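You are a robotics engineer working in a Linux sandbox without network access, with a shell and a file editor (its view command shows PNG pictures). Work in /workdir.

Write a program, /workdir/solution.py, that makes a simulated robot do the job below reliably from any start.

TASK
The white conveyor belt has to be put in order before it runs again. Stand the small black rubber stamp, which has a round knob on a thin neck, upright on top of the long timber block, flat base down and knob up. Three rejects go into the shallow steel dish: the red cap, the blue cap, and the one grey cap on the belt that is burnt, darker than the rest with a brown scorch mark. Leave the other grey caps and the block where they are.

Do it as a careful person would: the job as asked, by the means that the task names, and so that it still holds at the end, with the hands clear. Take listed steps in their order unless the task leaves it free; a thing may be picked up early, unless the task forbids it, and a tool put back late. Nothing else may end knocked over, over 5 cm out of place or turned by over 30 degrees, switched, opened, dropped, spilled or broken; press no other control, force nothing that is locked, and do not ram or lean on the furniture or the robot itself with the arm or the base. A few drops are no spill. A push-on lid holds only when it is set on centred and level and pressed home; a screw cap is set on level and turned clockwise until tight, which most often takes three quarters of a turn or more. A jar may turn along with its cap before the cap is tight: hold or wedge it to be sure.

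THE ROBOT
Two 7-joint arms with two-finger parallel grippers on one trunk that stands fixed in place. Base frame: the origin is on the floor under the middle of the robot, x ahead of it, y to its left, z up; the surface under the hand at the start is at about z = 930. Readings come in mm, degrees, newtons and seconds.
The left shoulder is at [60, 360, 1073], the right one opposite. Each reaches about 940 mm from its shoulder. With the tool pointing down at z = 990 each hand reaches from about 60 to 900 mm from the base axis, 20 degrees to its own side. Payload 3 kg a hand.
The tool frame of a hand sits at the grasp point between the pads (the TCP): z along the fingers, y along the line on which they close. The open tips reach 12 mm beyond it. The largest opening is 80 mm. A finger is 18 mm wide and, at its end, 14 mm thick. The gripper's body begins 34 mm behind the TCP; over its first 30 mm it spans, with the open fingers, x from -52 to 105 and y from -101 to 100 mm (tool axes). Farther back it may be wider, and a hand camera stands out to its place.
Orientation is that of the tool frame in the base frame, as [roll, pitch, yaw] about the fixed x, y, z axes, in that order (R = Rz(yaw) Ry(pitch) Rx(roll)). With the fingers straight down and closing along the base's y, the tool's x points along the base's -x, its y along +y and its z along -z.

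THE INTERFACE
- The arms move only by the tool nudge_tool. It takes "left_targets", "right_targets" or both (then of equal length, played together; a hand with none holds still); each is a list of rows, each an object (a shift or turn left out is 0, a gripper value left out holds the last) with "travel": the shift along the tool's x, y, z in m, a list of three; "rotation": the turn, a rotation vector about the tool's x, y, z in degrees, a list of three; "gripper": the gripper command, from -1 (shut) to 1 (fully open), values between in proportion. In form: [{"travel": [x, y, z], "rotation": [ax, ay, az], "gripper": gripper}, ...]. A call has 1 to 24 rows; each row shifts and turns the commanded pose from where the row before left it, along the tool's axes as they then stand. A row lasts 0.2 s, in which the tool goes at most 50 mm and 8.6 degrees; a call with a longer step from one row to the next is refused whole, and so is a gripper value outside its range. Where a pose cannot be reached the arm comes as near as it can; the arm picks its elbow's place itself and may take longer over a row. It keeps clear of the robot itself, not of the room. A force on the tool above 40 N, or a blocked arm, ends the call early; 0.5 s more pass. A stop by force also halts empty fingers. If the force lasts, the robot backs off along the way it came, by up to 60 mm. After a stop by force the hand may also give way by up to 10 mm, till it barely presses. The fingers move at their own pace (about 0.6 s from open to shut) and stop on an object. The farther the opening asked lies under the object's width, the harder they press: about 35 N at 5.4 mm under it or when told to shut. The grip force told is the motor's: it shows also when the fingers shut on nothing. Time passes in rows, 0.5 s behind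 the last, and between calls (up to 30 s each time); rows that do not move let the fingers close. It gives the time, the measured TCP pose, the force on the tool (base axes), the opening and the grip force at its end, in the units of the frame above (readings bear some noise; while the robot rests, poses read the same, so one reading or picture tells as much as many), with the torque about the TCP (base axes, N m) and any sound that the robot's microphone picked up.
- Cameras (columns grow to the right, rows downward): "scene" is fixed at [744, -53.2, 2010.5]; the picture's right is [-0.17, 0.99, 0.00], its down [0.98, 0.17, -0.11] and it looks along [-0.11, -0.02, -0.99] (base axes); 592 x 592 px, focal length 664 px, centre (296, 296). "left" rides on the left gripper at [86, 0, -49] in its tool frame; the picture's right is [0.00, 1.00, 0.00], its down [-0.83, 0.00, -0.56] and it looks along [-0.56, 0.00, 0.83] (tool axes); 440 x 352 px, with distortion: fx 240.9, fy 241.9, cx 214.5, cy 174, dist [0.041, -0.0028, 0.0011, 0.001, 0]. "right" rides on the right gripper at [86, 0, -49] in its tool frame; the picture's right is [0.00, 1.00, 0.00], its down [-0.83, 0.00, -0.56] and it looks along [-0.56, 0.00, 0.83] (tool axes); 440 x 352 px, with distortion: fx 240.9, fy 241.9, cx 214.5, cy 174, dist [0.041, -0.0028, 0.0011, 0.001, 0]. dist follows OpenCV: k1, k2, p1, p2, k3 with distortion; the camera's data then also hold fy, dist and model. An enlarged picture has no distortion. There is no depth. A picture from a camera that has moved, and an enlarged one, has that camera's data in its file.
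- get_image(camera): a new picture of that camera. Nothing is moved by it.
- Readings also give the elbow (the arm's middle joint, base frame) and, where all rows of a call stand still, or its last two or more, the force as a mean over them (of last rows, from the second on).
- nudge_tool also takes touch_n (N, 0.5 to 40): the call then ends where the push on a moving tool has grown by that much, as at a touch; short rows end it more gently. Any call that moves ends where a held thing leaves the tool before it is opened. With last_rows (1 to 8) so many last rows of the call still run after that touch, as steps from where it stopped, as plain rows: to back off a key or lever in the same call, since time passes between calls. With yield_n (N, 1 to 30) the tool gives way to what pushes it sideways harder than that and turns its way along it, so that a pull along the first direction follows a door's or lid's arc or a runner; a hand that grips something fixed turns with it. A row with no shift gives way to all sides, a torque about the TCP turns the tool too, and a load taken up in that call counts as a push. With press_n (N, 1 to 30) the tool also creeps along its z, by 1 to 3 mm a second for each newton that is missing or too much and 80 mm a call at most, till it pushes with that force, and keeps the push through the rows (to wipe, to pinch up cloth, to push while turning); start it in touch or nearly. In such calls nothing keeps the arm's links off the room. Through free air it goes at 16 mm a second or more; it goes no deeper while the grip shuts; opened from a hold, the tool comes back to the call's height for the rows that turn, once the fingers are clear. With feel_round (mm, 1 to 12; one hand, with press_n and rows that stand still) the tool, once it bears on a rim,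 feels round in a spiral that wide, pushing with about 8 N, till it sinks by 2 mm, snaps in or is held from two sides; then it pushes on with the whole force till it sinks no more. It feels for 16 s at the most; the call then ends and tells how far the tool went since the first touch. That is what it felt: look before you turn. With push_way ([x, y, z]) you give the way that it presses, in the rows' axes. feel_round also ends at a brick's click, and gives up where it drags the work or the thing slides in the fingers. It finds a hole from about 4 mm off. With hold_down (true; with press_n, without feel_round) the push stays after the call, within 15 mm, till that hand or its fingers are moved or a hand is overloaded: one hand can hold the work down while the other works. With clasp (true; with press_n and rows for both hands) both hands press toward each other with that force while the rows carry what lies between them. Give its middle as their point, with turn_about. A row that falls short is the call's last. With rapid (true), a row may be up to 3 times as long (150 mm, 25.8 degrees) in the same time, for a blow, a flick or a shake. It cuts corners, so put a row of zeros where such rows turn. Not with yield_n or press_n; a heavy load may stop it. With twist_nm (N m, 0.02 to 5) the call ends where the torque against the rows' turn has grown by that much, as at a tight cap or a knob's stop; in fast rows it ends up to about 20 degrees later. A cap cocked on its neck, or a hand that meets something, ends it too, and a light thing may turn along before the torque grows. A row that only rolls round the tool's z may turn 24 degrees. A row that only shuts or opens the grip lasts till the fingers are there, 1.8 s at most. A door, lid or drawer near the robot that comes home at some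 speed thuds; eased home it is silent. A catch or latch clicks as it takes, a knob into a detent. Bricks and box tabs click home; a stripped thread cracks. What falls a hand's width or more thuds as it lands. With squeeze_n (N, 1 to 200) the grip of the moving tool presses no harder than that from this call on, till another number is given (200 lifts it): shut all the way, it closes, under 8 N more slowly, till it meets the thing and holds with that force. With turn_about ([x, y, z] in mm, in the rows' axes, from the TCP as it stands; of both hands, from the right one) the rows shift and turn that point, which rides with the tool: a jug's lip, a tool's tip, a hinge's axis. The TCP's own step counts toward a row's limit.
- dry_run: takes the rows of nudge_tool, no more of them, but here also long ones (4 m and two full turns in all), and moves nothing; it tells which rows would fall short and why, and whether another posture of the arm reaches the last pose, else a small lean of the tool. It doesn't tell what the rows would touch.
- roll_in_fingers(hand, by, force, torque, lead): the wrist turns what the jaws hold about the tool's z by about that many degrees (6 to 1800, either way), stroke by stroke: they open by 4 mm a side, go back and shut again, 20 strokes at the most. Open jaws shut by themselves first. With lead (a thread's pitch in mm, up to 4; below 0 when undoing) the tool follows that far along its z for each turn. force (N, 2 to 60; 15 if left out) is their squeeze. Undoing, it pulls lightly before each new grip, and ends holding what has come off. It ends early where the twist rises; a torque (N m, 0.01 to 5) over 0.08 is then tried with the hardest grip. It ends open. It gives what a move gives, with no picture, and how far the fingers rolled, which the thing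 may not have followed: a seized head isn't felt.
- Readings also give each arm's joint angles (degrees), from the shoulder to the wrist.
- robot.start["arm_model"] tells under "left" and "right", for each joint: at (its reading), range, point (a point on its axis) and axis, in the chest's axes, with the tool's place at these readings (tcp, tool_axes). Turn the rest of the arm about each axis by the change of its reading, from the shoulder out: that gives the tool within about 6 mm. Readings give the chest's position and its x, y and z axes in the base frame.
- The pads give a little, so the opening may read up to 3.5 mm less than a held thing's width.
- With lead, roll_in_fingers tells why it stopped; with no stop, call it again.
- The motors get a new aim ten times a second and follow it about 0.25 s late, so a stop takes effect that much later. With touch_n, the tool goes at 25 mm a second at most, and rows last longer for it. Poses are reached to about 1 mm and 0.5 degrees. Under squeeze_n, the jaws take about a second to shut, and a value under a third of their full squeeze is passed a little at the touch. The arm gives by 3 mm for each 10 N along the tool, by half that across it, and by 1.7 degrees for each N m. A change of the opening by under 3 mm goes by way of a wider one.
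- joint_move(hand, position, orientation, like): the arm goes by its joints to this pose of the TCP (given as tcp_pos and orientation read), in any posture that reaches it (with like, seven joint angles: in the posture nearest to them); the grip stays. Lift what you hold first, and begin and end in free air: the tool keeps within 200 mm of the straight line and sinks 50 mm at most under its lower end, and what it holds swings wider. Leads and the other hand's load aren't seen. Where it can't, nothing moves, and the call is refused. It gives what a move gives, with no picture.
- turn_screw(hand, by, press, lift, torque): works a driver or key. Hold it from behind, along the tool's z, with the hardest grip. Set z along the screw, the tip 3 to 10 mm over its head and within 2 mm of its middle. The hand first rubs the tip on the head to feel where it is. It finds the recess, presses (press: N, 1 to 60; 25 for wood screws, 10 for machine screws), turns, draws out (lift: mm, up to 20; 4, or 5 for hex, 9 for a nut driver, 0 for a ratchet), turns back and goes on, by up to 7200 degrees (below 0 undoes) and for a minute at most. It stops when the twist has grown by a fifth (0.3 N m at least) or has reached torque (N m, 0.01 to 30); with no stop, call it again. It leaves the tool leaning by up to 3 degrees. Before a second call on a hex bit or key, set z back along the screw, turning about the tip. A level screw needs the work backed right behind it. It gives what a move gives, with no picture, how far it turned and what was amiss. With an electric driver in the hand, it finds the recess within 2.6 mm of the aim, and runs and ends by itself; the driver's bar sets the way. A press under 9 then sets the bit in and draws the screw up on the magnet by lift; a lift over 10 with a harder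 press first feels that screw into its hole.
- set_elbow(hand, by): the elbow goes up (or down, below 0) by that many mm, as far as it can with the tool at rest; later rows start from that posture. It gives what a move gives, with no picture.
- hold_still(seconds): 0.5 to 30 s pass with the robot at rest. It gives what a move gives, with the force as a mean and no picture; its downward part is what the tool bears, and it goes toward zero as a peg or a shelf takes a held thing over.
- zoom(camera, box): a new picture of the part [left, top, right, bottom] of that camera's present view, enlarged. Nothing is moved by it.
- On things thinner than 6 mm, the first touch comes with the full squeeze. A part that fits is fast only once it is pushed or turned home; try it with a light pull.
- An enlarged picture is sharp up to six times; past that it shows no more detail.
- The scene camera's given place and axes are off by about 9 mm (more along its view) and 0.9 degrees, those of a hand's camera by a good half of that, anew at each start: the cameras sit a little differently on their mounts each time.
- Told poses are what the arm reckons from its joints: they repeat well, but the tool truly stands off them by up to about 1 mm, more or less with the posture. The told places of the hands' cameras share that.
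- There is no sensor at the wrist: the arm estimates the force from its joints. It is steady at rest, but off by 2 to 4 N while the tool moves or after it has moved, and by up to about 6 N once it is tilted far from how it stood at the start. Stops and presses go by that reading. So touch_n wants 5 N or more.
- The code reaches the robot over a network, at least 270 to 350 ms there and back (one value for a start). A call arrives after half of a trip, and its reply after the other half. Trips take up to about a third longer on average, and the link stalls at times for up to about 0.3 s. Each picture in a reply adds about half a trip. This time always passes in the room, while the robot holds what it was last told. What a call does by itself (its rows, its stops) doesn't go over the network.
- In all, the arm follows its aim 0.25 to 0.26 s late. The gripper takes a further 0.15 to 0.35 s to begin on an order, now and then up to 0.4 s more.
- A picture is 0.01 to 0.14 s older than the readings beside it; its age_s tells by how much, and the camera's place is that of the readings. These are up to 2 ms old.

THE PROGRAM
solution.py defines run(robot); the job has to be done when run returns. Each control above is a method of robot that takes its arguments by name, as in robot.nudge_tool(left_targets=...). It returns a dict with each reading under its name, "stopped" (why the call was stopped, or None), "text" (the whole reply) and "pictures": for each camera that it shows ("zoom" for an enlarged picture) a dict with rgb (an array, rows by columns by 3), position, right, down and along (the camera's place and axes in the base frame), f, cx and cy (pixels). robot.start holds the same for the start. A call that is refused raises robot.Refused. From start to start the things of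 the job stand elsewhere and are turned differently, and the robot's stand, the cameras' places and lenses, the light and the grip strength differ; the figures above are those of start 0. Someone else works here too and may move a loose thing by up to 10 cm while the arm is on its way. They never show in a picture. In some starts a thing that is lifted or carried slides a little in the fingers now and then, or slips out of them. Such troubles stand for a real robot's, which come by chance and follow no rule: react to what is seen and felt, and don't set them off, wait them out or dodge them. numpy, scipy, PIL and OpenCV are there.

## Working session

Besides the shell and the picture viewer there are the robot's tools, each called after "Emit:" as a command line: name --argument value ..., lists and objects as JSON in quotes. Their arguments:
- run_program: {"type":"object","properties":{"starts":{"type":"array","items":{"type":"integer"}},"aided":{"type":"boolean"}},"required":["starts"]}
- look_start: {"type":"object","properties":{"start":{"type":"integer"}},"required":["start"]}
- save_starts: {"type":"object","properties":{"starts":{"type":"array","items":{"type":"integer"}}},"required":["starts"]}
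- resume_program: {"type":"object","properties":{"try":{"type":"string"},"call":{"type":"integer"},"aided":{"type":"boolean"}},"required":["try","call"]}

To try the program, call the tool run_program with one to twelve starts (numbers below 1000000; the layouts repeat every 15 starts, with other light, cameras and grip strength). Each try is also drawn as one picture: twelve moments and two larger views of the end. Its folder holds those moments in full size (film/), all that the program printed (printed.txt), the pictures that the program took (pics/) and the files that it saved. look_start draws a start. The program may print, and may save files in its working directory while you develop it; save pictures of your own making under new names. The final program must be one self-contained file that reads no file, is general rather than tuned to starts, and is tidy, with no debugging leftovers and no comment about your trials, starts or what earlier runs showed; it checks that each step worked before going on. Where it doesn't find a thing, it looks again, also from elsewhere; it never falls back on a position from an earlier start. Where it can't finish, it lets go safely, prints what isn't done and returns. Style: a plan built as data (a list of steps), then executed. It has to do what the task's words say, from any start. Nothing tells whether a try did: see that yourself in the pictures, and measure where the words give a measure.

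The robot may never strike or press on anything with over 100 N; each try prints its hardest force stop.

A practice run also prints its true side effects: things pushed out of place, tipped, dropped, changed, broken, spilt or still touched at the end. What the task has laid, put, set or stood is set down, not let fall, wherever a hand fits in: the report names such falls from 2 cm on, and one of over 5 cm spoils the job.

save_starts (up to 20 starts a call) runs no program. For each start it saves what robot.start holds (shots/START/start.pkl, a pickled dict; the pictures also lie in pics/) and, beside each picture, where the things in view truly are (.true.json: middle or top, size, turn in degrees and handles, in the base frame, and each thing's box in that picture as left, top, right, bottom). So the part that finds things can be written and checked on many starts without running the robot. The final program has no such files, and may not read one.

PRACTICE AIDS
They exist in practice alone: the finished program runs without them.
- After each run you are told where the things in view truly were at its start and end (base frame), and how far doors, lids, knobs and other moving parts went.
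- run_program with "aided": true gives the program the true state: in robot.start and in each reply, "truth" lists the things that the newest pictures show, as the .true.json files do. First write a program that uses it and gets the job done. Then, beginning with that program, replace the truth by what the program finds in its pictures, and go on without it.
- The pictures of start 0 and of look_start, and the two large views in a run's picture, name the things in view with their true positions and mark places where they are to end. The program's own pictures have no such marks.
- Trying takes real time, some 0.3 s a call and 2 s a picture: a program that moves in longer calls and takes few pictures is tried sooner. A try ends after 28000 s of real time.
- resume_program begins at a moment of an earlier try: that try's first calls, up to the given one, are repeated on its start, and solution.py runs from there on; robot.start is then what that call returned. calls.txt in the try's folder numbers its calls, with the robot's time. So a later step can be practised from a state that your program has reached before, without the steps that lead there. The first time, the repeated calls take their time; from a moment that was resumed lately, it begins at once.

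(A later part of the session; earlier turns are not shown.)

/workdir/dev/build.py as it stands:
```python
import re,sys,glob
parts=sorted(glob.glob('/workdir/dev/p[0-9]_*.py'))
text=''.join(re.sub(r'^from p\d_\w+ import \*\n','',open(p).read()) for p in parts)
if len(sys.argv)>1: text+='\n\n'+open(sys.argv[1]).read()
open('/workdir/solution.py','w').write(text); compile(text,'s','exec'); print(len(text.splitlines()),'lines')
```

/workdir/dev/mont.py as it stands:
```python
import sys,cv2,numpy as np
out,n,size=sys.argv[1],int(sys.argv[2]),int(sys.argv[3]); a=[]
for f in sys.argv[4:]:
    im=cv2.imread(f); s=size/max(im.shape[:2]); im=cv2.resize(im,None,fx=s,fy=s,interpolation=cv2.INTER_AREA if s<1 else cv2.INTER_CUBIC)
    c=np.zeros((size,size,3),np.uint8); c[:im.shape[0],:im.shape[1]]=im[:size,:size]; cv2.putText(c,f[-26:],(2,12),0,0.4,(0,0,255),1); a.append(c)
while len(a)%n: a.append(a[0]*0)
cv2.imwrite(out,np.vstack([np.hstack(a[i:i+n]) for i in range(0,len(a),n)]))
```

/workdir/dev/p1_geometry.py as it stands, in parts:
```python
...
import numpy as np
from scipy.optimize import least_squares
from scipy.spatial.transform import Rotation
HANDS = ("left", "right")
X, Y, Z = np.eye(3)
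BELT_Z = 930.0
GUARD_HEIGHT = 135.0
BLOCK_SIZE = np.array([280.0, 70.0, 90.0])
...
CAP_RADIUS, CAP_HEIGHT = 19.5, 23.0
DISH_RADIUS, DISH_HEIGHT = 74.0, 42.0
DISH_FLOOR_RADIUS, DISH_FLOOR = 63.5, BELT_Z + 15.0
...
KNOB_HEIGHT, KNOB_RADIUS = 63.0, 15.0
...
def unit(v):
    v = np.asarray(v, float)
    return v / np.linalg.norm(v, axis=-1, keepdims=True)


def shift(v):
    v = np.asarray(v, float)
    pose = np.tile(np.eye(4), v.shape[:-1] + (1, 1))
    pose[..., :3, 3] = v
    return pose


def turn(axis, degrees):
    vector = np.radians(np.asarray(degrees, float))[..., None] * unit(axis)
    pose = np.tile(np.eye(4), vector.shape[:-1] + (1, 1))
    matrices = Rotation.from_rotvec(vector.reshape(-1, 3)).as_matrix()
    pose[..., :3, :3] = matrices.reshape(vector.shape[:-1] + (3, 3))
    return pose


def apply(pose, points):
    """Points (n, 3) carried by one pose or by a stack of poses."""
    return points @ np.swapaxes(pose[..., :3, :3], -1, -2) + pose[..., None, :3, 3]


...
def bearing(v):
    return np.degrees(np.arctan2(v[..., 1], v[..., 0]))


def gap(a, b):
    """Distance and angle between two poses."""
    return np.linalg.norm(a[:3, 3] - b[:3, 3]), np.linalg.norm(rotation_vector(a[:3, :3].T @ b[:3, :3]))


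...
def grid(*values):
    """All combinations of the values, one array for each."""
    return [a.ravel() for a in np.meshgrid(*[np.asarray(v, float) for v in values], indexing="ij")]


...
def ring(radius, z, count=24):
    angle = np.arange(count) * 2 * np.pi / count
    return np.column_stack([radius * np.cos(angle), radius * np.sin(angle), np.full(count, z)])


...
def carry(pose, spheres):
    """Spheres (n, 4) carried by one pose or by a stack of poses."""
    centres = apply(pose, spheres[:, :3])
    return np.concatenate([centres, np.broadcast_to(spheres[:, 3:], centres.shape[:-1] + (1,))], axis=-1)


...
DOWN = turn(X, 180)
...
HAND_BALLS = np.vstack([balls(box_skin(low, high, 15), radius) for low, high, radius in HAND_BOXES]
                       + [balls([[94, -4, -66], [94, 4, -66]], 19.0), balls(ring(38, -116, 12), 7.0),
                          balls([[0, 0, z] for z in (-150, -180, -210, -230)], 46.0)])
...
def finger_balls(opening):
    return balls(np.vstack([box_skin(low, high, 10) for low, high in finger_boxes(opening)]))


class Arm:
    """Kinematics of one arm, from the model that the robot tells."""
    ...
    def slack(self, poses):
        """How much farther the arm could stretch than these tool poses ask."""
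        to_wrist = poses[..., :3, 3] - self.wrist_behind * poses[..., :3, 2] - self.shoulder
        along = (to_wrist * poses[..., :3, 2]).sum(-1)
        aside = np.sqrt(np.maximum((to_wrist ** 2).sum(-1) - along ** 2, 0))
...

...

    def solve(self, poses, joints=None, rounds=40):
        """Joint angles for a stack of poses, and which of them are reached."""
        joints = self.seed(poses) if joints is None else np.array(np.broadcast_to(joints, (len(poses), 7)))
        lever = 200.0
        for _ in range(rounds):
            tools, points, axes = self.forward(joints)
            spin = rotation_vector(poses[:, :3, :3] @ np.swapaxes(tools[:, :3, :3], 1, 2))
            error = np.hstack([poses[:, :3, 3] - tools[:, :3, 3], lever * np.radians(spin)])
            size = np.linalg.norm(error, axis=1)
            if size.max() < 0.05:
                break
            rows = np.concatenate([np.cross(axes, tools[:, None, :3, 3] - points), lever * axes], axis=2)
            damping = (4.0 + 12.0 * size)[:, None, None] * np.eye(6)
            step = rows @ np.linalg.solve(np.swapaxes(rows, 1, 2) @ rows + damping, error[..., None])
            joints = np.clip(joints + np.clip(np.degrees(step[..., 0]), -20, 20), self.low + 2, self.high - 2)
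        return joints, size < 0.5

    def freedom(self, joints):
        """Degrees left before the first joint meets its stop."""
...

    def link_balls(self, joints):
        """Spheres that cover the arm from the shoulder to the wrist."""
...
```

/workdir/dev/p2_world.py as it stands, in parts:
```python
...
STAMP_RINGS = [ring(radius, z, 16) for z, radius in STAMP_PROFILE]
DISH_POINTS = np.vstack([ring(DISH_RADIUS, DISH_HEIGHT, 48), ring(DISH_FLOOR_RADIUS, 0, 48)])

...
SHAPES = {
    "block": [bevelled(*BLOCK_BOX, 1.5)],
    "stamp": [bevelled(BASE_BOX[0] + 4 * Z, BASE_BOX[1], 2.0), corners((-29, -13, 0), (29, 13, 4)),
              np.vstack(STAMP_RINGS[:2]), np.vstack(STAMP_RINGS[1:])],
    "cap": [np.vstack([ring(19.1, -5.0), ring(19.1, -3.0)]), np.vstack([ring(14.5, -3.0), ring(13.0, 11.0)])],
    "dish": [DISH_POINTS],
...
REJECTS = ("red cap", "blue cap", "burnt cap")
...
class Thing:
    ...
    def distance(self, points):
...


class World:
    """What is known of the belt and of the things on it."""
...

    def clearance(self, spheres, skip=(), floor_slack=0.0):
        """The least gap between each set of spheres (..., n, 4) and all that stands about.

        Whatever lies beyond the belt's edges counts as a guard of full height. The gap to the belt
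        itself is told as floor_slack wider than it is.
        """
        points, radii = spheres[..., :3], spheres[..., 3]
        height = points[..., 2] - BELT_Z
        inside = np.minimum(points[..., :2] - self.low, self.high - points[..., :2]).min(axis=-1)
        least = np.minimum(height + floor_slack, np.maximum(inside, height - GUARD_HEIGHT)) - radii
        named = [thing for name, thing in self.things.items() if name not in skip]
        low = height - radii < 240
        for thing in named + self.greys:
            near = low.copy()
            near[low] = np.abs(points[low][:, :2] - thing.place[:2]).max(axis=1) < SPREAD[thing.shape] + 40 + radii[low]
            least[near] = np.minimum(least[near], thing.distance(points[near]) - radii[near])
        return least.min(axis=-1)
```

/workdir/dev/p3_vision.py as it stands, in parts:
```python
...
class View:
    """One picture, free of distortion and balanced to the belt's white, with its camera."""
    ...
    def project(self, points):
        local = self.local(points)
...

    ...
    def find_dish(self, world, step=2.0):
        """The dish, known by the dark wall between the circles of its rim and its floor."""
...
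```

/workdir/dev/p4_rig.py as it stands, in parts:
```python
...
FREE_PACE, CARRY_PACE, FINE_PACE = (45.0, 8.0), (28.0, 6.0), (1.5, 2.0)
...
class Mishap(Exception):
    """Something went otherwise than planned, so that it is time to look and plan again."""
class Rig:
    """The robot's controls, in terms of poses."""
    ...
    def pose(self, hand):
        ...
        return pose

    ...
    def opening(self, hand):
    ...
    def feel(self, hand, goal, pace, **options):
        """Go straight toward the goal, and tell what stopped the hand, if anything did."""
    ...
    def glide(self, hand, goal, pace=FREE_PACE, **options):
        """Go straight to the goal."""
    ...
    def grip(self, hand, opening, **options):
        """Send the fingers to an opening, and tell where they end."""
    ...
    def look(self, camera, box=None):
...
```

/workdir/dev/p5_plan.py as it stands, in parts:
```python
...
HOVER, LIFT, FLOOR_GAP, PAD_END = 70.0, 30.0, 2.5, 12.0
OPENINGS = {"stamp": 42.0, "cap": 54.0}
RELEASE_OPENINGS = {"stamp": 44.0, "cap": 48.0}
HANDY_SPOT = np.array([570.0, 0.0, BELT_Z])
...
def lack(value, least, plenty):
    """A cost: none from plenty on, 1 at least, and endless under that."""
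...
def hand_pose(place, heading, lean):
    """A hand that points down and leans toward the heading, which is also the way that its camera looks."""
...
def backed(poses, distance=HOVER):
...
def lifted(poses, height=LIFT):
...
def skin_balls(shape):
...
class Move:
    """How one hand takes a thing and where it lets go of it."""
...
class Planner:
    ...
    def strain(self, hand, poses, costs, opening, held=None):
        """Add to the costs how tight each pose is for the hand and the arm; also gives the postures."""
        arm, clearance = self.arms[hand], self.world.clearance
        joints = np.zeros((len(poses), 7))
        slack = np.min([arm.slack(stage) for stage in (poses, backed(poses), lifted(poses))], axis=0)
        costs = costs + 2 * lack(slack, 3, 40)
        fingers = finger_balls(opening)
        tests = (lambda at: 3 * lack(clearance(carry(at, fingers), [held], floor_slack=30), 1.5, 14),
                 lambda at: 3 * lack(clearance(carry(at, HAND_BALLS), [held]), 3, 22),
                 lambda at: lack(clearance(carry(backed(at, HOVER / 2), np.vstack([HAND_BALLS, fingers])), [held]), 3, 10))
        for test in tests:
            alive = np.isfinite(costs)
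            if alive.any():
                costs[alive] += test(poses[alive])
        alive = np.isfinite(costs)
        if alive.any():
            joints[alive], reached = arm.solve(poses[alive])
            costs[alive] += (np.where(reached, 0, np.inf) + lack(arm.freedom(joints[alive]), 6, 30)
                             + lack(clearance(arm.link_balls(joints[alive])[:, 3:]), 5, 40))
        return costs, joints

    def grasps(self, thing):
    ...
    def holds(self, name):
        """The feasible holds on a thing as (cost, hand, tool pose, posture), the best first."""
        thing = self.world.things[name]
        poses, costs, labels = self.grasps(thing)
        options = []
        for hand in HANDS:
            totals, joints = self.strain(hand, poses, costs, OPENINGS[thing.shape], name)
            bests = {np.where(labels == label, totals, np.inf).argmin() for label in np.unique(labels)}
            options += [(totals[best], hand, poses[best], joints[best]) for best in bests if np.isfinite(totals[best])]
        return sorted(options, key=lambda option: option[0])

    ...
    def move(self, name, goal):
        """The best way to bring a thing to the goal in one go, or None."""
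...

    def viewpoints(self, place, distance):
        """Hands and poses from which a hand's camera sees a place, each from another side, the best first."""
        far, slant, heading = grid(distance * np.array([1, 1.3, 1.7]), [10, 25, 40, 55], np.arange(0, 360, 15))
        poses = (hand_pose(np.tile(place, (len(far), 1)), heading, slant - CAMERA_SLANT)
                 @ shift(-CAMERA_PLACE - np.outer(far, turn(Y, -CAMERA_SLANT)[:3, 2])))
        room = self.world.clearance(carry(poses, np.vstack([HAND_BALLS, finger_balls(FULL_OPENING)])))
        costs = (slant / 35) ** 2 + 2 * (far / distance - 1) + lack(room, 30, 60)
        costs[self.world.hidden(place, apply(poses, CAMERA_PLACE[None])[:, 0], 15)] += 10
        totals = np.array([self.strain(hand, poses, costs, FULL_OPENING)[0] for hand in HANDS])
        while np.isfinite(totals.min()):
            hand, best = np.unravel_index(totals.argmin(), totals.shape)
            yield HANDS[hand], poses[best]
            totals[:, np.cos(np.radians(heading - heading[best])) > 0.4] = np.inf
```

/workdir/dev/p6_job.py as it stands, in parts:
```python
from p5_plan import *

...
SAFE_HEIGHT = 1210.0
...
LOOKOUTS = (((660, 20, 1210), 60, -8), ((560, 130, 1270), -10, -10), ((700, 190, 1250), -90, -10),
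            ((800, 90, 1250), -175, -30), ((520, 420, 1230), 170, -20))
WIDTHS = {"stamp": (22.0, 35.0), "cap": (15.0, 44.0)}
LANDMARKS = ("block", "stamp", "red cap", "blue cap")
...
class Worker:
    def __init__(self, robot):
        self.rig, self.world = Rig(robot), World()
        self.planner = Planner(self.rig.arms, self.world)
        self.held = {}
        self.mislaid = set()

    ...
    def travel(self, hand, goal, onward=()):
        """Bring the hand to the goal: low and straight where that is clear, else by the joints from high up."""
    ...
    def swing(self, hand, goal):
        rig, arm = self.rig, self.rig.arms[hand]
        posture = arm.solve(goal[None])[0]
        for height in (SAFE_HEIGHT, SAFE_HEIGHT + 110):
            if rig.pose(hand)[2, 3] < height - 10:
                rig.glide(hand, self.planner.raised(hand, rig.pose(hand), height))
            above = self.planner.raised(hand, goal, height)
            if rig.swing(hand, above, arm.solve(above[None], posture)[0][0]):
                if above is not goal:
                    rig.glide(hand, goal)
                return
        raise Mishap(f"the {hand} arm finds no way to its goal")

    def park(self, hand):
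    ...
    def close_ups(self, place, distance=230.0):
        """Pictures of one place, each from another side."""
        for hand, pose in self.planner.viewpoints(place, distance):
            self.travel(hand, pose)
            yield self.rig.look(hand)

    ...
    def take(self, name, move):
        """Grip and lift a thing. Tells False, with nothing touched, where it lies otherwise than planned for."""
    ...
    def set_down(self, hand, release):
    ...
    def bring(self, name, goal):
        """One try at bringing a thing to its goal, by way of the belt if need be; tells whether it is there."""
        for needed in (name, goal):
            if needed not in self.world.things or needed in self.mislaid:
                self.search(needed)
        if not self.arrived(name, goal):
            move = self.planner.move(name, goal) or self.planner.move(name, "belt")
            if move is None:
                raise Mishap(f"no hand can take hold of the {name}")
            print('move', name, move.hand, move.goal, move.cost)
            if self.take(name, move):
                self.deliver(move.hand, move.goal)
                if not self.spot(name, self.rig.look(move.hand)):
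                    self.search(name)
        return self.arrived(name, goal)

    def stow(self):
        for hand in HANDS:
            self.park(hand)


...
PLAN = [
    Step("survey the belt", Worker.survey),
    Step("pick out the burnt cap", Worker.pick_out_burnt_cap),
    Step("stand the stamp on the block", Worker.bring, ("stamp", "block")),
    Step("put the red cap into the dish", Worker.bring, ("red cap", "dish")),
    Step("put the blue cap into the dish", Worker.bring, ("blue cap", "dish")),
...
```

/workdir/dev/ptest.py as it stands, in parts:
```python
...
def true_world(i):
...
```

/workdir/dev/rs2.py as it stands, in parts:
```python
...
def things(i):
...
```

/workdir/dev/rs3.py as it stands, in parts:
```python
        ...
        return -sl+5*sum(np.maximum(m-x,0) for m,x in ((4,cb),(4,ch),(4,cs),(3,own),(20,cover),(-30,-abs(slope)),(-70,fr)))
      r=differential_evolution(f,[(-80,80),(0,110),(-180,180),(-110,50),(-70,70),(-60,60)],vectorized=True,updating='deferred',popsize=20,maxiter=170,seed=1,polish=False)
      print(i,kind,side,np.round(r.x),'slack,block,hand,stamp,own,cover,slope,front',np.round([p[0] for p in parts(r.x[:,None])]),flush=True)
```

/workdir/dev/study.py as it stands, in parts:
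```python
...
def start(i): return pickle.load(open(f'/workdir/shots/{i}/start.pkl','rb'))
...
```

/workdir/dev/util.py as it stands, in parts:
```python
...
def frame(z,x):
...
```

```bash
cd /workdir/dev; cat > hook.py <<'EOF'
import pickle, time as _time
_run = run
class _Spy:
    def __init__(self, robot): self.r = robot; self.start = robot.start; self.Refused = robot.Refused; self.n = 0; self.truth = robot.start.get('truth')
    def __getattr__(self, name):
        def call(**kw):
            try: out = getattr(self.r, name)(**kw)
            except self.r.Refused as e:
                print('   [refused]', name, str(e)[:260]); raise
            self.n += 1
            if out.get('truth') and out.get('pictures'): self.truth = out['truth']
            if name == 'dry_run' and 'fall short' in out['text']: print('   [dry]', out['text'][:300].replace('\n', ' '))
            return out
        return call
_look = Rig.look
_views = []
def _spy_look(self, *a, **k):
    v = _look(self, *a, **k)
    rgb, colour, framed = v.rgb, v.colour, v.framed
    c = View.__new__(View); c.__dict__.update(v.__dict__); c.rgb = None; c.colour = colour.astype(np.float16); c.framed = framed.astype(np.float16)
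    W = _W[0].world
    pickle.dump(dict(view=c.__dict__, n=self.robot.n, things={n: t.__dict__ for n, t in W.things.items()}, greys=[g.__dict__ for g in W.greys], low=W.low, high=W.high, held=_W[0].held, poses={h: self.pose(h) for h in HANDS}, truth=self.robot.truth), open('view%03d.pkl' % self.robot.n, 'wb'))
    return v
Rig.look = _spy_look
_W = [None]
_init = Worker.__init__
def _spy_init(self, robot): _W[0] = self; _init(self, robot)
Worker.__init__ = _spy_init
def run(robot):
    np.set_printoptions(precision=1, suppress=True); t0 = _time.time()
    _run(_Spy(robot)); print('real %.0f s' % (_time.time() - t0))
EOF
python3 - <<'EOF'
s=open('/workdir/dev/p1_geometry.py').read()
s=s.replace("DISH_RADIUS, DISH_HEIGHT = 74.0, 42.0","DISH_RADIUS, DISH_HEIGHT, DISH_FLARE = 74.0, 42.0, 15.0")
open('/workdir/dev/p1_geometry.py','w').write(s)
s=open('/workdir/dev/p2_world.py').read()
s=s.replace("DISH_POINTS = np.vstack([ring(DISH_RADIUS, DISH_HEIGHT, 48), ring(DISH_FLOOR_RADIUS, 0, 48)])","DISH_POINTS = np.vstack([ring(DISH_FLOOR_RADIUS + share * (DISH_RADIUS - DISH_FLOOR_RADIUS), share * DISH_HEIGHT, 60)\n                         for share in (0.0, 0.5, 1.0)])")
open('/workdir/dev/p2_world.py','w').write(s)
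s=open('/workdir/dev/p1_geometry.py').read()
s=s.replace("from scipy.optimize import least_squares","from scipy.optimize import differential_evolution, least_squares")
open('/workdir/dev/p1_geometry.py','w').write(s)
EOF
git mv 2>/dev/null; mv p6_job.py p7_job.py; sed -i 's/from p5_plan import/from p6_rake import/' p7_job.py
cat > p6_rake.py <<'EOF'
from p5_plan import *


# ---------------------------------------------------------------- planning to draw in a stamp that no hand reaches
#
# The empty dish serves as a rake. One hand lifts it by its wall and passes it to the other, which
# takes it edge on, from rim to foot, so that it stands out ahead of the fingers.

DISH_WALL = shift([DISH_RADIUS - 1, 0, DISH_HEIGHT]) @ turn(Y, DISH_FLARE)
WALL_PINCHES = DISH_WALL @ shift(-9 * Z) @ DOWN @ turn(Z, [90, -90])
EDGE_GRIPS = DISH_WALL @ shift([5, 0, -21.5]) @ turn(Y, -90) @ turn(Z, [90, -90])
PINCH_OPENING, EDGE_OPENING, EDGE_WIDTH = 30.0, 64.0, 44.0
STAMP_CENTRE, EASY_REACH = 26.0, 770.0


def other_hand(hand):
    return HANDS[1 - HANDS.index(hand)]


@dataclass
class Stroke:
    """One straight sweep of the dish over the belt."""
    start: np.ndarray
    way: np.ndarray
    cost: float


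@dataclass
class Handover:
    """How the dish gets from its place into the raking hand; the grips are tool poses in the dish's frame."""
    raker: str
    pinch: np.ndarray
    edge: np.ndarray
    meeting: np.ndarray


class RakePlanner(Planner):
    def ways(self):
        """Clear shifts that bring the stamp nearer to a shoulder, the best first, one for each direction."""
        stamp = self.world.things["stamp"]
        heading, length = grid(bearing(self.world.things["block"].pose[:3, 0]) + np.arange(0, 360, 15), np.arange(20, 221, 20))
        shifts = length[:, None] * turn(Z, heading)[:, :3, 0]
        room = self.world.clearance(carry(shift(shifts) @ stamp.pose, skin_balls("stamp")), ("stamp",) + REJECTS[:2], 99)
        clear = np.logical_and.accumulate((room > min(30, room.max() - 4, 15)).reshape(24, -1), axis=1).ravel()
        knobs = apply(stamp.pose, KNOB_HEIGHT * Z[None]) + np.vstack([np.zeros(3), shifts])
        far = np.min([np.linalg.norm((knobs - arm.shoulder)[:, :2], axis=1) for arm in self.arms.values()], axis=0)
        gain = np.where(clear, far[0] - np.maximum(far[1:], EASY_REACH) - 0.1 * length, 0).reshape(24, -1)
        bests = sorted(zip(gain.max(axis=1), shifts.reshape(24, -1, 3)[np.arange(24), gain.argmax(axis=1)]), key=lambda pair: -pair[0])
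        return [way for gained, way in bests if gained > 10]

    def stroke(self, hand, hold, way):
        """Where to dip the dish behind the stamp for a sweep along the way, or None; hold is its pose in the tool."""
        world, arm, stamp = self.world, self.arms[hand], self.world.things["stamp"]
        centre, ahead = apply(stamp.pose, STAMP_CENTRE * Z[None])[0], unit(way)
        across = np.cross(Z, ahead)
        dish = carry(hold, skin_balls("dish"))
        body = np.vstack([HAND_BALLS, finger_balls(EDGE_WIDTH)])[::3]
        stages = shift(np.outer([0, 0.3, 0.6, 1], way + 20 * ahead))[:, None]
        skip = ("stamp", "dish") + REJECTS[:2]

        def judge(numbers):
            heading, lean, roll, back, aside = np.reshape(numbers, (5, -1))
            poses = hand_pose(np.zeros((len(roll), 3)), bearing(centre - arm.shoulder) + heading, lean) @ turn(Z, roll)
            points = apply(poses, dish[:, :3])
            poses[:, :3, 3] = centre - np.outer(back, ahead) + np.outer(aside, across) - points.mean(axis=1)
            poses[:, 2, 3] = BELT_Z + 4 - points[..., 2].min(axis=1)
            points += poses[:, None, :3, 3]
            forward, sideways = (points - centre) @ ahead, (points - centre) @ across
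            blade = (points[..., 2] < BELT_Z + 24) & (forward < 0)
            cover = np.minimum(*(np.where(blade, sign * sideways, -99).max(axis=1) for sign in (1, -1)))
            left, right = (np.where(blade & (np.abs(sideways - at) < 9), forward, -200).max(axis=1) for at in (16, -16))
            margins = ((arm.slack(stages @ poses).min(axis=0), 0, 30),
                       (world.clearance(carry(stages @ poses, dish), skip, 99).min(axis=0), 1, 12),
                       (world.clearance(carry(stages @ poses, body), skip).min(axis=0), 3, 20),
                       (stamp.distance(points).min(axis=1), 2, 10),
                       (cover, 14, 36), (-np.abs(left - right), -24, -6), (np.minimum(left, right), -75, -55))
            shortfalls = np.array([np.maximum(plenty - value, 0) / (plenty - least) for value, least, plenty in margins])
            return poses, (shortfalls ** 2 + 20 * np.maximum(shortfalls - 0.95, 0)).sum(axis=0), shortfalls.max(axis=0) < 1

        for rolls in ((-90, 90), (90, 270)):
            search = differential_evolution(lambda numbers: judge(numbers)[1], [(-50, 50), (30, 85), rolls, (-40, 100), (-50, 50)],
                                            vectorized=True, updating="deferred", popsize=12, maxiter=70, seed=0, polish=False)
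            poses, costs, sound = judge(search.x)
            joints, reached = arm.solve(poses, rounds=150)
            print('stroke', rolls, search.x.round(), costs, sound, reached, arm.slack(poses), arm.freedom(joints), world.clearance(arm.link_balls(joints)[:, 3:]))
            if sound[0] and reached[0] and arm.freedom(joints)[0] > 6 and world.clearance(arm.link_balls(joints)[:, 3:])[0] > 0:
                yield Stroke(poses[0], way + 20 * ahead, costs[0])

    def handover(self, raker, edge):
        """How the other hand brings the dish to the raking hand, or None."""
        giver, dish = other_hand(raker), self.world.things["dish"]
        angle, side = grid(np.arange(0, 360, 15), [0, 1])
        pinches = turn(Z, angle) @ WALL_PINCHES[side.astype(int)]
        costs, lifting = self.strain(giver, dish.pose @ pinches, np.zeros(len(angle)), PINCH_OPENING, "dish")
        x, y, z, yaw, tilt = grid([520, 620], [-120, 0], [170, 230], np.arange(0, 360, 30), [0, 25, 50])
        frames = shift(np.column_stack([x, y, BELT_Z + z])) @ turn(Z, yaw) @ turn(Y, tilt)
        taking = self.strain(raker, frames @ turn(Z, 180) @ edge, (z / 250) ** 2 + (tilt / 70) ** 2, EDGE_OPENING, "dish")[0]
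        taking += lack(self.world.clearance(carry(frames, skin_balls("dish")), ["dish"]), 20, 50)
        options = []
        for pinch, wall_pinch in enumerate(WALL_PINCHES):
            giving, joints = self.strain(giver, frames @ wall_pinch, taking, PINCH_OPENING, "dish")
            totals = (np.where(side == pinch, costs, np.inf)[:, None] + giving
                      + (np.abs(lifting[:, None] - joints).max(axis=2) / 120) ** 2)
            lift, meet = np.unravel_index(totals.argmin(), totals.shape)
            plan = Handover(raker, pinches[lift], turn(Z, angle[lift] + 180) @ edge, frames[meet] @ turn(Z, -angle[lift]))
            print('handover', totals.min(), angle[lift], pinch, x[meet], y[meet], z[meet], yaw[meet], tilt[meet])
            options.append((totals.min(), plan))
        cost, plan = min(options, key=lambda option: option[0])
        return plan if np.isfinite(cost) else None
EOF
cat > /tmp/d.py <<'EOF'
import sys; sys.path.insert(0,'/workdir/dev')
from ptest import *
from p6_rake import *
np.set_printoptions(precision=1,suppress=True)
for i in map(int,sys.argv[1:]):
    W=true_world(i); P=RakePlanner({h:Arm(h,start(i)) for h in HANDS},W)
    b=W.things['burnt cap'].place
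    W.greys=[Thing('cap',shift(b+[x,y,0])) for x,y in [(221,-54),(102,18),(335,-64),(-3,-96),(218,15),(217,105),(330,19),(103,-89),(331,107)]]
    for k in range(3):
        ways=P.ways(); print(i,'ways',[(round(bearing(w)),round(np.linalg.norm(w))) for w in ways])
        for e in EDGE_GRIPS:
            t0=time.time(); S=list(P.stroke('left',np.linalg.inv(e),ways[0])); print('  t %.0f'%(time.time()-t0))
            if k==0: P.handover('left',e)
        th=W.things['stamp']; th.pose=shift(ways[0])@th.pose
        m=P.move('stamp','block'); print('  ->',th.place,m and (m.hand,m.cost),[round(h[0],1) for h in P.holds('stamp')[:1]],flush=True)
        if m and m.cost<4: break
EOF
(python3 /tmp/d.py 1 5 > /tmp/a.txt 2>&1 & python3 /tmp/d.py 10 13 > /tmp/b.txt 2>&1; wait); cat /tmp/a.txt /tmp/b.txt
```

```text
1 ways [(-139, 220), (-124, 220), (-109, 220), (-154, 20)]
stroke (-90, 90) [-18.  55.  23.  47.  20.] [2.4] [ True] [ True] [3.7] [31.4] [-20.7]
stroke (90, 270) [ -7.  53. 225.  24.  19.] [3.7] [ True] [ True] [1.6] [2.] [-19.8]
  t 11
handover 0.5661572267621751 240.0 0 620.0 0.0 170.0 240.0 0.0
handover 0.5667387073834776 240.0 1 620.0 0.0 170.0 240.0 0.0
stroke (-90, 90) [-14.  60.  20.  44.  25.] [9.4] [False] [False] [-5.8] [27.2] [-48.3]
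stroke (90, 270) [ 10.  60. 167.  78.   1.] [3.5] [ True] [ True] [1.6] [27.9] [-39.4]
  t 11
handover 1.0510145277911958 270.0 0 620.0 0.0 170.0 300.0 50.0
handover 1.2290455182554207 255.0 1 620.0 -120.0 170.0 240.0 25.0
  -> [793.4 -15.9 945. ] None [np.float64(4.4)]
1 ways [(-154, 60), (-169, 60), (176, 80), (-139, 80), (161, 80), (146, 120), (131, 120), (116, 160), (-124, 60), (-109, 60), (-94, 80)]
stroke (-90, 90) [-21.  38.  38.  22.   6.] [0.] [ True] [ True] [89.4] [60.4] [64.9]
stroke (90, 270) [ -5.  72. 235.  24.  12.] [0.] [ True] [ True] [128.9] [2.4] [-6.2]
  t 8
stroke (-90, 90) [41. 63. 88. 19.  9.] [0.] [ True] [ True] [90.8] [53.2] [-0.6]
stroke (90, 270) [ 39.  46. 261.  -4.  10.] [0.] [ True] [ True] [88.] [23.6] [10.2]
  t 6
  -> [739.4 -42.2 945. ] None [np.float64(2.4)]
1 ways []
Traceback (most recent call last):
  File "/tmp/d.py", line 12, in <module>
    t0=time.time(); S=list(P.stroke('left',np.linalg.inv(e),ways[0])); print('  t %.0f'%(time.time()-t0))
                                                            ~~~~^^^
IndexError: list index out of range
10 ways [(-124, 220), (-109, 220)]
stroke (-90, 90) [-12.  65.  11.  51.  20.] [4.2] [ True] [ True] [0.6] [23.6] [-68.]
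stroke (90, 270) [ -5.  60. 204.  35.  20.] [10.8] [False] [False] [-7.9] [2.] [-70.3]
  t 10
handover 0.6281726630084454 315.0 0 620.0 -120.0 170.0 300.0 25.0
handover 0.6647343214793989 255.0 1 620.0 -120.0 170.0 240.0 0.0
stroke (-90, 90) [-11.  67.  10.  45.  21.] [11.4] [False] [False] [-8.6] [26.] [-54.9]
stroke (90, 270) [ -3.  58. 202.  37.  20.] [5.1] [False] [False] [-0.] [2.] [-63.9]
  t 11
handover 1.0517321714115033 300.0 0 620.0 0.0 170.0 300.0 50.0
handover 1.304664447188361 255.0 1 620.0 -120.0 170.0 240.0 25.0
  -> [ 845.6 -101.6  945. ] None [np.float64(3.2)]
10 ways [(-169, 100), (-154, 100), (176, 120), (161, 120), (146, 160), (131, 220), (-139, 60), (-124, 60), (-109, 40)]
stroke (-90, 90) [18. 53. 79. -2.  5.] [0.] [ True] [ True] [54.9] [45.5] [5.5]
stroke (90, 270) [ 14.  62. 248.  28.   7.] [0.] [ True] [ True] [33.4] [2.] [-5.5]
  t 9
stroke (-90, 90) [22. 61. 68. 29.  1.] [0.] [ True] [ True] [30.3] [41.6] [17.6]
stroke (90, 270) [-18.  48. 220.  22.  -6.] [0.] [ True] [ True] [36.1] [19.2] [60.6]
  t 10
  -> [ 747.5 -120.7  945. ] ('right', np.float64(3.27079116484851)) [np.float64(0.2)]
13 ways [(91, 220)]
stroke (-90, 90) [ -8.  42. -43.  42. -26.] [0.5] [ True] [ True] [58.5] [55.6] [91.1]
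stroke (90, 270) [-35.  44. 194.  90.   1.] [0.1] [ True] [False] [41.9] [2.] [-52.1]
  t 10
handover 0.5210132104939095 285.0 0 620.0 -120.0 170.0 270.0 0.0
handover 0.6912047212740551 270.0 1 620.0 -120.0 170.0 270.0 0.0
stroke (-90, 90) [-33.  39.  16.  91.   1.] [0.1] [ True] [ True] [30.] [50.8] [86.6]
stroke (90, 270) [ -3.  47. 142.  45. -26.] [0.5] [ True] [ True] [71.5] [46.5] [82.9]
  t 11
handover 1.0641362616708052 330.0 0 620.0 -120.0 170.0 300.0 50.0
handover 1.3449265139123474 270.0 1 620.0 -120.0 170.0 240.0 25.0
  -> [839.2 293.3 945. ] None [np.float64(0.9)]
13 ways [(166, 80), (-179, 80), (-164, 80), (151, 100), (136, 100), (121, 140), (-149, 60), (106, 220), (-134, 40), (-119, 40)]
stroke (-90, 90) [-11.  54.  88.  -1.  -3.] [0.] [ True] [ True] [194.8] [19.3] [62.4]
stroke (90, 270) [ 3. 55. 91. -1. -4.] [0.] [ True] [ True] [199.1] [15.1] [57.2]
  t 10
stroke (-90, 90) [ 20.  44. -77.   9.  -4.] [0.] [ True] [ True] [158.8] [2.] [72.2]
stroke (90, 270) [-19.  55. 263.  -1.  -5.] [0.] [ True] [ True] [190.1] [31.4] [64.1]
  t 10
  -> [761.5 312.6 945. ] ('left', np.float64(4.7782579600403)) [np.float64(3.2)]
13 ways []
Traceback (most recent call last):
  File "/tmp/d.py", line 12, in <module>
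    t0=time.time(); S=list(P.stroke('left',np.linalg.inv(e),ways[0])); print('  t %.0f'%(time.time()-t0))
                                                            ~~~~^^^
IndexError: list index out of range
```

```bash
cd /workdir/dev; python3 - <<'EOF'
s=open('p2_world.py').read()
s=s.replace("def clearance(self, spheres, skip=(), floor_slack=0.0):","def clearance(self, spheres, skip=(), floor_slack=0.0, guard=GUARD_HEIGHT):").replace("height - GUARD_HEIGHT","height - guard")
s=s.replace("Whatever lies beyond the belt's edges counts as a guard of full height. The gap to the belt\n        itself is told as floor_slack wider than it is.","Whatever lies beyond the belt's edges counts as a guard of the given height. The gap to the\n        belt itself is told as floor_slack wider than it is.")
open('p2_world.py','w').write(s)
s=open('p1_geometry.py').read()
s=s.replace("GUARD_HEIGHT = 135.0","GUARD_HEIGHT, RAIL_HEIGHT = 135.0, 30.0").replace("rounds=40","rounds=60")
open('p1_geometry.py','w').write(s)
s=open('p5_plan.py').read()
s=s.replace('''            joints[alive], reached = arm.solve(poses[alive])
            costs[alive] += (np.where(reached, 0, np.inf) + lack(arm.freedom(joints[alive]), 6, 30)
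                             + lack(clearance(arm.link_balls(joints[alive])[:, 3:]), 5, 40))
        return costs, joints
''','''            joints[alive], more = self.postures(hand, poses[alive])
            costs[alive] += more
        return costs, joints

    def postures(self, hand, poses):
        """The arm's postures for tool poses, and how tight each is for its joints and links."""
        arm = self.arms[hand]
        joints, reached = arm.solve(poses)
        links = arm.link_balls(joints)
        return joints, (np.where(reached, 0, np.inf) + lack(arm.freedom(joints), 6, 30)
                        + lack(self.world.clearance(links, guard=RAIL_HEIGHT), 0, 30)
                        + lack(self.world.clearance(links[:, 3:]), -20, 30).clip(max=1) * 2)
''')
s=s.replace('OPENINGS = {"stamp": 42.0, "cap": 54.0}','OPENINGS = {"stamp": 42.0, "cap": 54.0, "dish": 30.0}').replace('RELEASE_OPENINGS = {"stamp": 44.0, "cap": 48.0}','RELEASE_OPENINGS = {"stamp": 44.0, "cap": 48.0, "dish": 24.0}')
open('p5_plan.py','w').write(s)
s=open('p6_rake.py').read()
s=s.replace("PINCH_OPENING, EDGE_OPENING, EDGE_WIDTH = 30.0, 64.0, 44.0","EDGE_OPENING, EDGE_WIDTH = 66.0, 44.0").replace("PINCH_OPENING",'OPENINGS["dish"]')
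a=s.index("            joints, reached = arm.solve(poses, rounds=150)"); b=s.index("    def handover")
s=s[:a]+'''            costs += self.postures(hand, poses)[1]
            print('stroke', rolls, search.x.round(), costs, sound, arm.slack(poses))
            if sound[0] and np.isfinite(costs[0]):
                yield Stroke(poses[0], way + 20 * ahead, costs[0])

    def stroke(self, hand, hold):
        """The next sweep of the dish, or None."""
        for way in self.ways()[:3]:
            strokes = list(self.strokes(hand, hold, way))
            if strokes:
                return min(strokes, key=lambda stroke: stroke.cost)
        return None

    def raking(self):
        """The handover after which the nearer hand can make the best first sweep, or None."""
        raker = min(HANDS, key=lambda hand: np.linalg.norm(self.world.things["stamp"].place - self.arms[hand].shoulder))
        options = [(stroke.cost, edge) for edge in EDGE_GRIPS for stroke in [self.stroke(raker, np.linalg.inv(edge))] if stroke]
        return self.handover(raker, min(options, key=lambda option: option[0])[1]) if options else None

    def swung_up(self, hand, pose, height):
        """The pose raised by turning the whole arm about its shoulder, which keeps it as much in reach."""
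        shoulder = self.arms[hand].shoulder
        away = pose[:3, 3] - shoulder
        return shift(shoulder) @ turn(np.cross(away, Z), np.degrees(height / np.linalg.norm(away))) @ shift(-shoulder) @ pose

'''+s[b:]
s=s.replace('''    def stroke(self, hand, hold, way):
        """Where to dip the dish behind the stamp for a sweep along the way, or None; hold is its pose in the tool."""''','''    def strokes(self, hand, hold, way):
        """Sweeps along the way that begin with the dish just behind the stamp; hold is its pose in the tool."""''')
s=s.replace("maxiter=70","maxiter=110")
open('p6_rake.py','w').write(s)

s=open('p7_job.py').read()
s=s.replace("self.planner = Planner(","self.planner = RakePlanner(")
s=s.replace('WIDTHS = {"stamp": (22.0, 35.0), "cap": (15.0, 44.0)}','WIDTHS = {"stamp": (22.0, 35.0), "cap": (15.0, 44.0), "dish": (-1.0, 12.0)}')
s=s.replace('''        for height in (SAFE_HEIGHT, SAFE_HEIGHT + 110):''','''        for height in SAFE_HEIGHT + np.array([0, 110]) + 110 * (self.held.get(hand, [None])[0] == "dish"):''')
s=s.replace('''        for hand, pose in self.planner.viewpoints(place, distance):
''','''        for hand, pose in self.planner.viewpoints(place, distance, [hand for hand in HANDS if hand not in self.held]):
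''')
s=s.replace('''            if move is None:
                raise Mishap(f"no hand can take hold of the {name}")
''','''            if move is None and name == "stamp":
                return self.rake()
            if move is None:
                raise Mishap(f"no hand can take hold of the {name}")
''')
s=s.replace('''    def stow(self):''','''    # ---- raking

    def rake(self):
        """Draw the stamp within reach with the empty dish, and put the dish back."""
        rig, planner = self.rig, self.planner
        plan = planner.raking()
        if plan is None:
            raise Mishap("the stamp lies out of reach, even for the dish as a rake")
        giver, home = other_hand(plan.raker), self.world.things["dish"].pose
        if not self.take("dish", Move(giver, "belt", home @ plan.pinch, None, 0.0)):
            return False
        home = self.world.things["dish"].pose
        self.pass_dish(giver, plan.meeting, plan.edge, EDGE_OPENING)
        for _ in range(6):
            stroke = planner.stroke(plan.raker, self.held[plan.raker][1])
            if stroke is None:
                break
            self.sweep(plan.raker, stroke)
            self.search("stamp")
            print('stamp now', self.world.things["stamp"].pose[:3, 3], bearing(self.world.things["stamp"].pose[:3, 2]))
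            if any(cost < 3 for cost, *_ in planner.holds("stamp")):
                break
        self.pass_dish(plan.raker, plan.meeting, plan.pinch, OPENINGS["dish"])
        release = home @ np.linalg.inv(self.held[giver][1])
        self.travel(giver, lifted(release), [release])
        self.set_down(giver, release)
        return False

    def pass_dish(self, giver, meeting, grip, opening):
        rig, taker = self.rig, other_hand(giver)
        self.travel(giver, meeting @ np.linalg.inv(self.held[giver][1]))
        meeting = rig.pose(giver) @ self.held[giver][1]
        rig.grip(taker, opening)
        self.travel(taker, backed(meeting @ grip, 110), [meeting @ grip])
        rig.look(taker); rig.look('scene')
        rig.glide(taker, backed(meeting @ grip, 30))
        rig.glide(taker, meeting @ grip, (5.0, 4.0), touch_n=10)
        width = rig.grip(taker, 0)
        print('passed', width, rig.reading[taker + '_contact_force'], rig.reading[giver + '_contact_force'], rig.opening(giver))
        self.held[taker] = "dish", np.linalg.inv(rig.pose(taker)) @ meeting
        rig.grip(giver, rig.opening(giver) + 24)
        del self.held[giver]
        rig.glide(giver, backed(rig.pose(giver), 40), (8.0, 4.0))
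        rig.glide(giver, backed(rig.pose(giver), 70))
        rig.look(giver)
        print('after', rig.opening(taker), rig.reading[taker + '_contact_force'], rig.reading[taker + '_torque'])

    def sweep(self, hand, stroke):
        rig, planner = self.rig, self.planner
        self.travel(hand, planner.swung_up(hand, stroke.start, 120), [stroke.start])
        rig.look('scene')
        rig.glide(hand, planner.swung_up(hand, stroke.start, 50), CARRY_PACE)
        rig.glide(hand, stroke.start, (5.0, 4.0), touch_n=8)
        print('dipped', gap(rig.pose(hand), stroke.start), rig.joints(hand), rig.reading[hand + '_contact_force'], rig.reading[hand + '_torque'])
        rig.look('scene')
        end = shift(stroke.way) @ stroke.start
        print('swept', rig.feel(hand, end, (5.0, 4.0), touch_n=12), gap(rig.pose(hand), end), rig.opening(hand))
        rig.look('scene')
        rig.glide(hand, shift(-8 * unit(stroke.way)) @ rig.pose(hand), (5.0, 4.0))
        rig.glide(hand, planner.swung_up(hand, rig.pose(hand), 120), CARRY_PACE)
        self.travel(hand, shift(np.array([560, 420 * rig.arms[hand].side, 1230]) - rig.pose(hand)[:3, 3]) @ rig.pose(hand))

    def stow(self):''')
s=s.replace('''        for hand in HANDS:
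            self.park(hand)
        yield self.rig.look("scene")
        for hand, lookout in product(HANDS, LOOKOUTS):''','''        hands = [hand for hand in HANDS if hand not in self.held]
        for hand in hands:
            self.park(hand)
        yield self.rig.look("scene")
        for hand, lookout in product(hands, LOOKOUTS):''')
s=s.replace('''                if name:''','''                if name:''')
open('p7_job.py','w').write(s)
s=open('p5_plan.py').read()
s=s.replace("def viewpoints(self, place, distance):","def viewpoints(self, place, distance, hands):").replace("FULL_OPENING)[0] for hand in HANDS])","FULL_OPENING)[0] for hand in hands])").replace("yield HANDS[hand], poses[best]","yield hands[hand], poses[best]")
open('p5_plan.py','w').write(s)
EOF
cat > /tmp/only.py <<'EOF'
PLAN[:] = [PLAN[0], PLAN[2], PLAN[-1]]
ATTEMPTS = 3
EOF
cat hook.py /tmp/only.py > /tmp/h.py; python3 build.py /tmp/h.py
```

```text
1492 lines
```

Emit:
run_program --starts '[5,0]' --aided true

```text
start 5: the program ran to its end; ended at 186 s after 62 calls; force stops 0; side effects: dish was pushed out of place; picture: runs/011_start5/film.png
truly, at the start (base frame, mm): rubber stamp middle [994.0, 147.0, 945.0], turned 64.0 degrees; tall timber block middle [907.0, 190.0, 975.0], turned 64.0 degrees; moulded cap middle [612.0, -87.0, 941.0], turned 46.0 degrees; steel parts dish middle [598.0, -373.0, 951.0], turned 51.0 degrees; moulded cap middle [573.0, 50.0, 941.0], turned -70.0 degrees; burnt cap middle [817.0, -283.0, 942.0], turned 150.0 degrees
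truly, at the end (base frame, mm): rubber stamp middle [994.0, 147.0, 945.0], turned 64.0 degrees; tall timber block middle [907.0, 190.0, 975.0], turned 64.0 degrees; moulded cap middle [612.0, -87.0, 941.0], turned 46.0 degrees; steel parts dish middle [671.0, -2.0, 951.0], turned 73.0 degrees; moulded cap middle [573.0, 50.0, 941.0], turned -70.0 degrees; burnt cap middle [817.0, -283.0, 942.0], turned 150.0 degrees
truly, parts that move: conveyor emergency stop slides from 0 (shut) to 8 (open) mm: 0 at the start, 0 to 0 on the way, 0 at the end
stroke (-90, 90) [-5. 60. 15. 55. 21.] [1.7] [ True] [26.8]
stroke (90, 270) [  6.  52. 215.  38.  25.] [inf] [ True] [6.3]
stroke (-90, 90) [-3. 58. 22. 45. 22.] [2.] [ True] [16.7]
stroke (90, 270) [ -4.  54. 199.  51.  27.] [inf] [ True] [14.4]
handover 0.5617684134581514 240.0 0 620.0 -120.0 170.0 240.0 0.0
handover 0.5617444918162422 240.0 1 620.0 -120.0 170.0 240.0 0.0
stroke (-90, 90) [-5. 60. 15. 55. 21.] [1.7] [ True] [26.8]
stroke (90, 270) [  6.  52. 215.  38.  25.] [inf] [ True] [6.3]
stroke (-90, 90) [-3. 58. 22. 45. 22.] [2.] [ True] [16.7]
stroke (90, 270) [ -4.  54. 199.  51.  27.] [inf] [ True] [14.4]
handover 0.5345503332292684 240.0 0 620.0 -120.0 170.0 240.0 0.0
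handover 0.5345500312240545 240.0 1 620.0 -120.0 170.0 240.0 0.0
gripped dish 4.5 (np.float64(3.2615386901329604), np.float64(1.2252383089073022))
   [refused] joint_move it found no way there; nothing moved
   [refused] joint_move it found no way there; nothing moved
stand the stamp on the block: the left arm finds no way to its goal
set down dish stopped in row 9 (right hand): the force on the tool changed by as much as was asked; the commanded pose now lies on the row's line, as far along as the tool got [ 0.1 -0.1  3.8] [0.3, 1.6, -0.6] 3.9
stroke (-90, 90) [-5. 60. 15. 55. 21.] [1.7] [ True] [26.8]
stroke (90, 270) [  6.  52. 215.  38.  25.] [inf] [ True] [6.3]
stroke (-90, 90) [-3. 58. 22. 45. 22.] [2.] [ True] [16.7]
stroke (90, 270) [ -4.  54. 199.  51.  27.] [inf] [ True] [14.4]
handover 0.5238312968454634 240.0 0 620.0 -120.0 170.0 240.0 0.0
handover 0.5238391298132694 240.0 1 620.0 -120.0 170.0 240.0 0.0
Not done: stand the stamp on the block
real 324 s

start 0: the program ran to its end; ended at 172 s after 74 calls; force stops 0; side effects: none; picture: runs/011_start0/film.png
truly, at the start (base frame, mm): rubber stamp middle [769.0, 129.0, 945.0], turned -171.0 degrees; tall timber block middle [785.0, 34.0, 975.0], turned -171.0 degrees; moulded cap middle [697.0, -118.0, 941.0], turned 37.0 degrees; steel parts dish middle [472.0, -367.0, 951.0], turned 146.0 degrees; moulded cap middle [548.0, 214.0, 941.0], turned -95.0 degrees; burnt cap middle [717.0, -283.0, 942.0], turned 150.0 degrees; moulded cap middle [713.0, -377.0, 942.0], turned 170.0 degrees
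truly, at the end (base frame, mm): rubber stamp middle [785.0, 36.0, 1059.0], turned 179.0 degrees; tall timber block middle [785.0, 34.0, 975.0], turned -171.0 degrees; moulded cap middle [697.0, -118.0, 941.0], turned 37.0 degrees; steel parts dish middle [472.0, -367.0, 951.0], turned 146.0 degrees; moulded cap middle [548.0, 214.0, 941.0], turned -95.0 degrees; burnt cap middle [717.0, -283.0, 942.0], turned 150.0 degrees
move stamp left block 0.8813120256948015
gripped stamp 29.0 (np.float64(0.7906444692554387), np.float64(0.4275824724395425))
   [dry] left hand would fall short: row 2, 3, 4 (row 2: joint 2, 7 at its end (1 is at the shoulder); short by 15.0 mm and 16.0 degrees; another posture of the arm reaches the last pose)
   [refused] joint_move it found no way there; nothing moved
   [refused] joint_move it found no way there; nothing moved
stand the stamp on the block: the left arm finds no way to its goal
set down stamp stopped in row 12 (left hand): the force on the tool changed by as much as was asked; the commanded pose now lies on the row's line, as far along as the tool got [0.2 0.2 0.1] [0.3, 0.5, -0.2] 28.8
move stamp right block 0.21929611171295366
gripped stamp 29.0 (np.float64(0.15842563743561214), np.float64(0.12212455962287071))
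goal not seen
set down stamp stopped in row 11 (right hand): the force on the tool changed by as much as was asked; the commanded pose now lies on the row's line, as far along as the tool got [-0.2  1.   1.5] [-1.3, -2.0, 1.4] 29.0
All done.
real 281 s
```

```bash
cd /workdir; python3 dev/mont.py /tmp/d.png 4 330 $(ls runs/011_start5/pics/*.png | tail -4); ls runs/011_start5/*.pkl | tr '\n' ' '; cat > dev/replay.py <<'EOF'
import sys; sys.path.insert(0,'/workdir/dev')
import pickle,glob,time
from p7_job import *
np.set_printoptions(precision=1,suppress=True,linewidth=200)
def load(f):
    d=pickle.load(open(f,'rb')); v=View.__new__(View); v.__dict__.update(d['view']); v.colour=v.colour.astype(np.float32); v.framed=v.framed.astype(np.float32)
    W=World(); W.things={n:Thing(**t) for n,t in d['things'].items()}; W.greys=[Thing(**g) for g in d['greys']]; W.low,W.high=d['low'],d['high']
    return v,W,d
def picture(v,things=(),k=1):
    im=np.clip(v.colour[:,:,::-1]*215,0,255).astype(np.uint8).copy(); im[~v.free]=im[~v.free]//2+np.array([0,0,90],np.uint8)
    im=cv2.resize(im,None,fx=k,fy=k,interpolation=cv2.INTER_CUBIC)
    for th in things:
        for part in SHAPES[th.shape]:
            px=(v.project(apply(th.pose,part))+0.5)*k-0.5; cv2.polylines(im,[cv2.convexHull(np.round(np.clip(px,-5e3,5e3)*8).astype(np.int32))],True,(0,200,0),1,shift=3)
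    return im
def sheet(ims,fn='/tmp/d.png',cols=4,h=352):
    ims=[cv2.resize(im,(int(im.shape[1]*h/im.shape[0]),h)) for im in ims]; w=max(im.shape[1] for im in ims)
    ims=[np.pad(im,((0,0),(0,w-im.shape[1]),(0,0))) for im in ims]
    while len(ims)%cols: ims.append(ims[0]*0)
    cv2.imwrite(fn,np.vstack([np.hstack(ims[k:k+cols]) for k in range(0,len(ims),cols)]))
EOF
cd dev; python3 - <<'EOF'
from replay import *
for f in sorted(glob.glob('/workdir/runs/011_start5/view*.pkl'))[-5:]:
    v,W,d=load(f); print(f[-11:],v.camera,W.things.get('dish') and W.things['dish'].place,[(t.place,round(t.quality,2)) for t in v.find_dish(W)])
EOF
```

```text
runs/011_start5/view003.pkl runs/011_start5/view005.pkl runs/011_start5/view007.pkl runs/011_start5/view009.pkl runs/011_start5/view011.pkl runs/011_start5/view013.pkl runs/011_start5/view016.pkl runs/011_start5/view018.pkl runs/011_start5/view020.pkl runs/011_start5/view022.pkl runs/011_start5/view024.pkl runs/011_start5/view028.pkl runs/011_start5/view032.pkl runs/011_start5/view037.pkl runs/011_start5/view058.pkl view024.pkl right None [(array([ 596.1, -372.4,  930. ]), 0.89)]
view028.pkl right [ 597.9 -372.3  930. ] [(array([ 611.1, -317.3,  930. ]), 0.31)]
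view032.pkl right [ 597.9 -372.3  930. ] [(array([ 612.1, -314.8,  930. ]), 0.44)]
view037.pkl right [ 612.1 -314.8  930. ] [(array([ 611. , -317.2,  930. ]), 0.43)]
view058.pkl right [670.  -0. 930.] [(array([669.5,  -2. , 930. ]), 0.48)]
```

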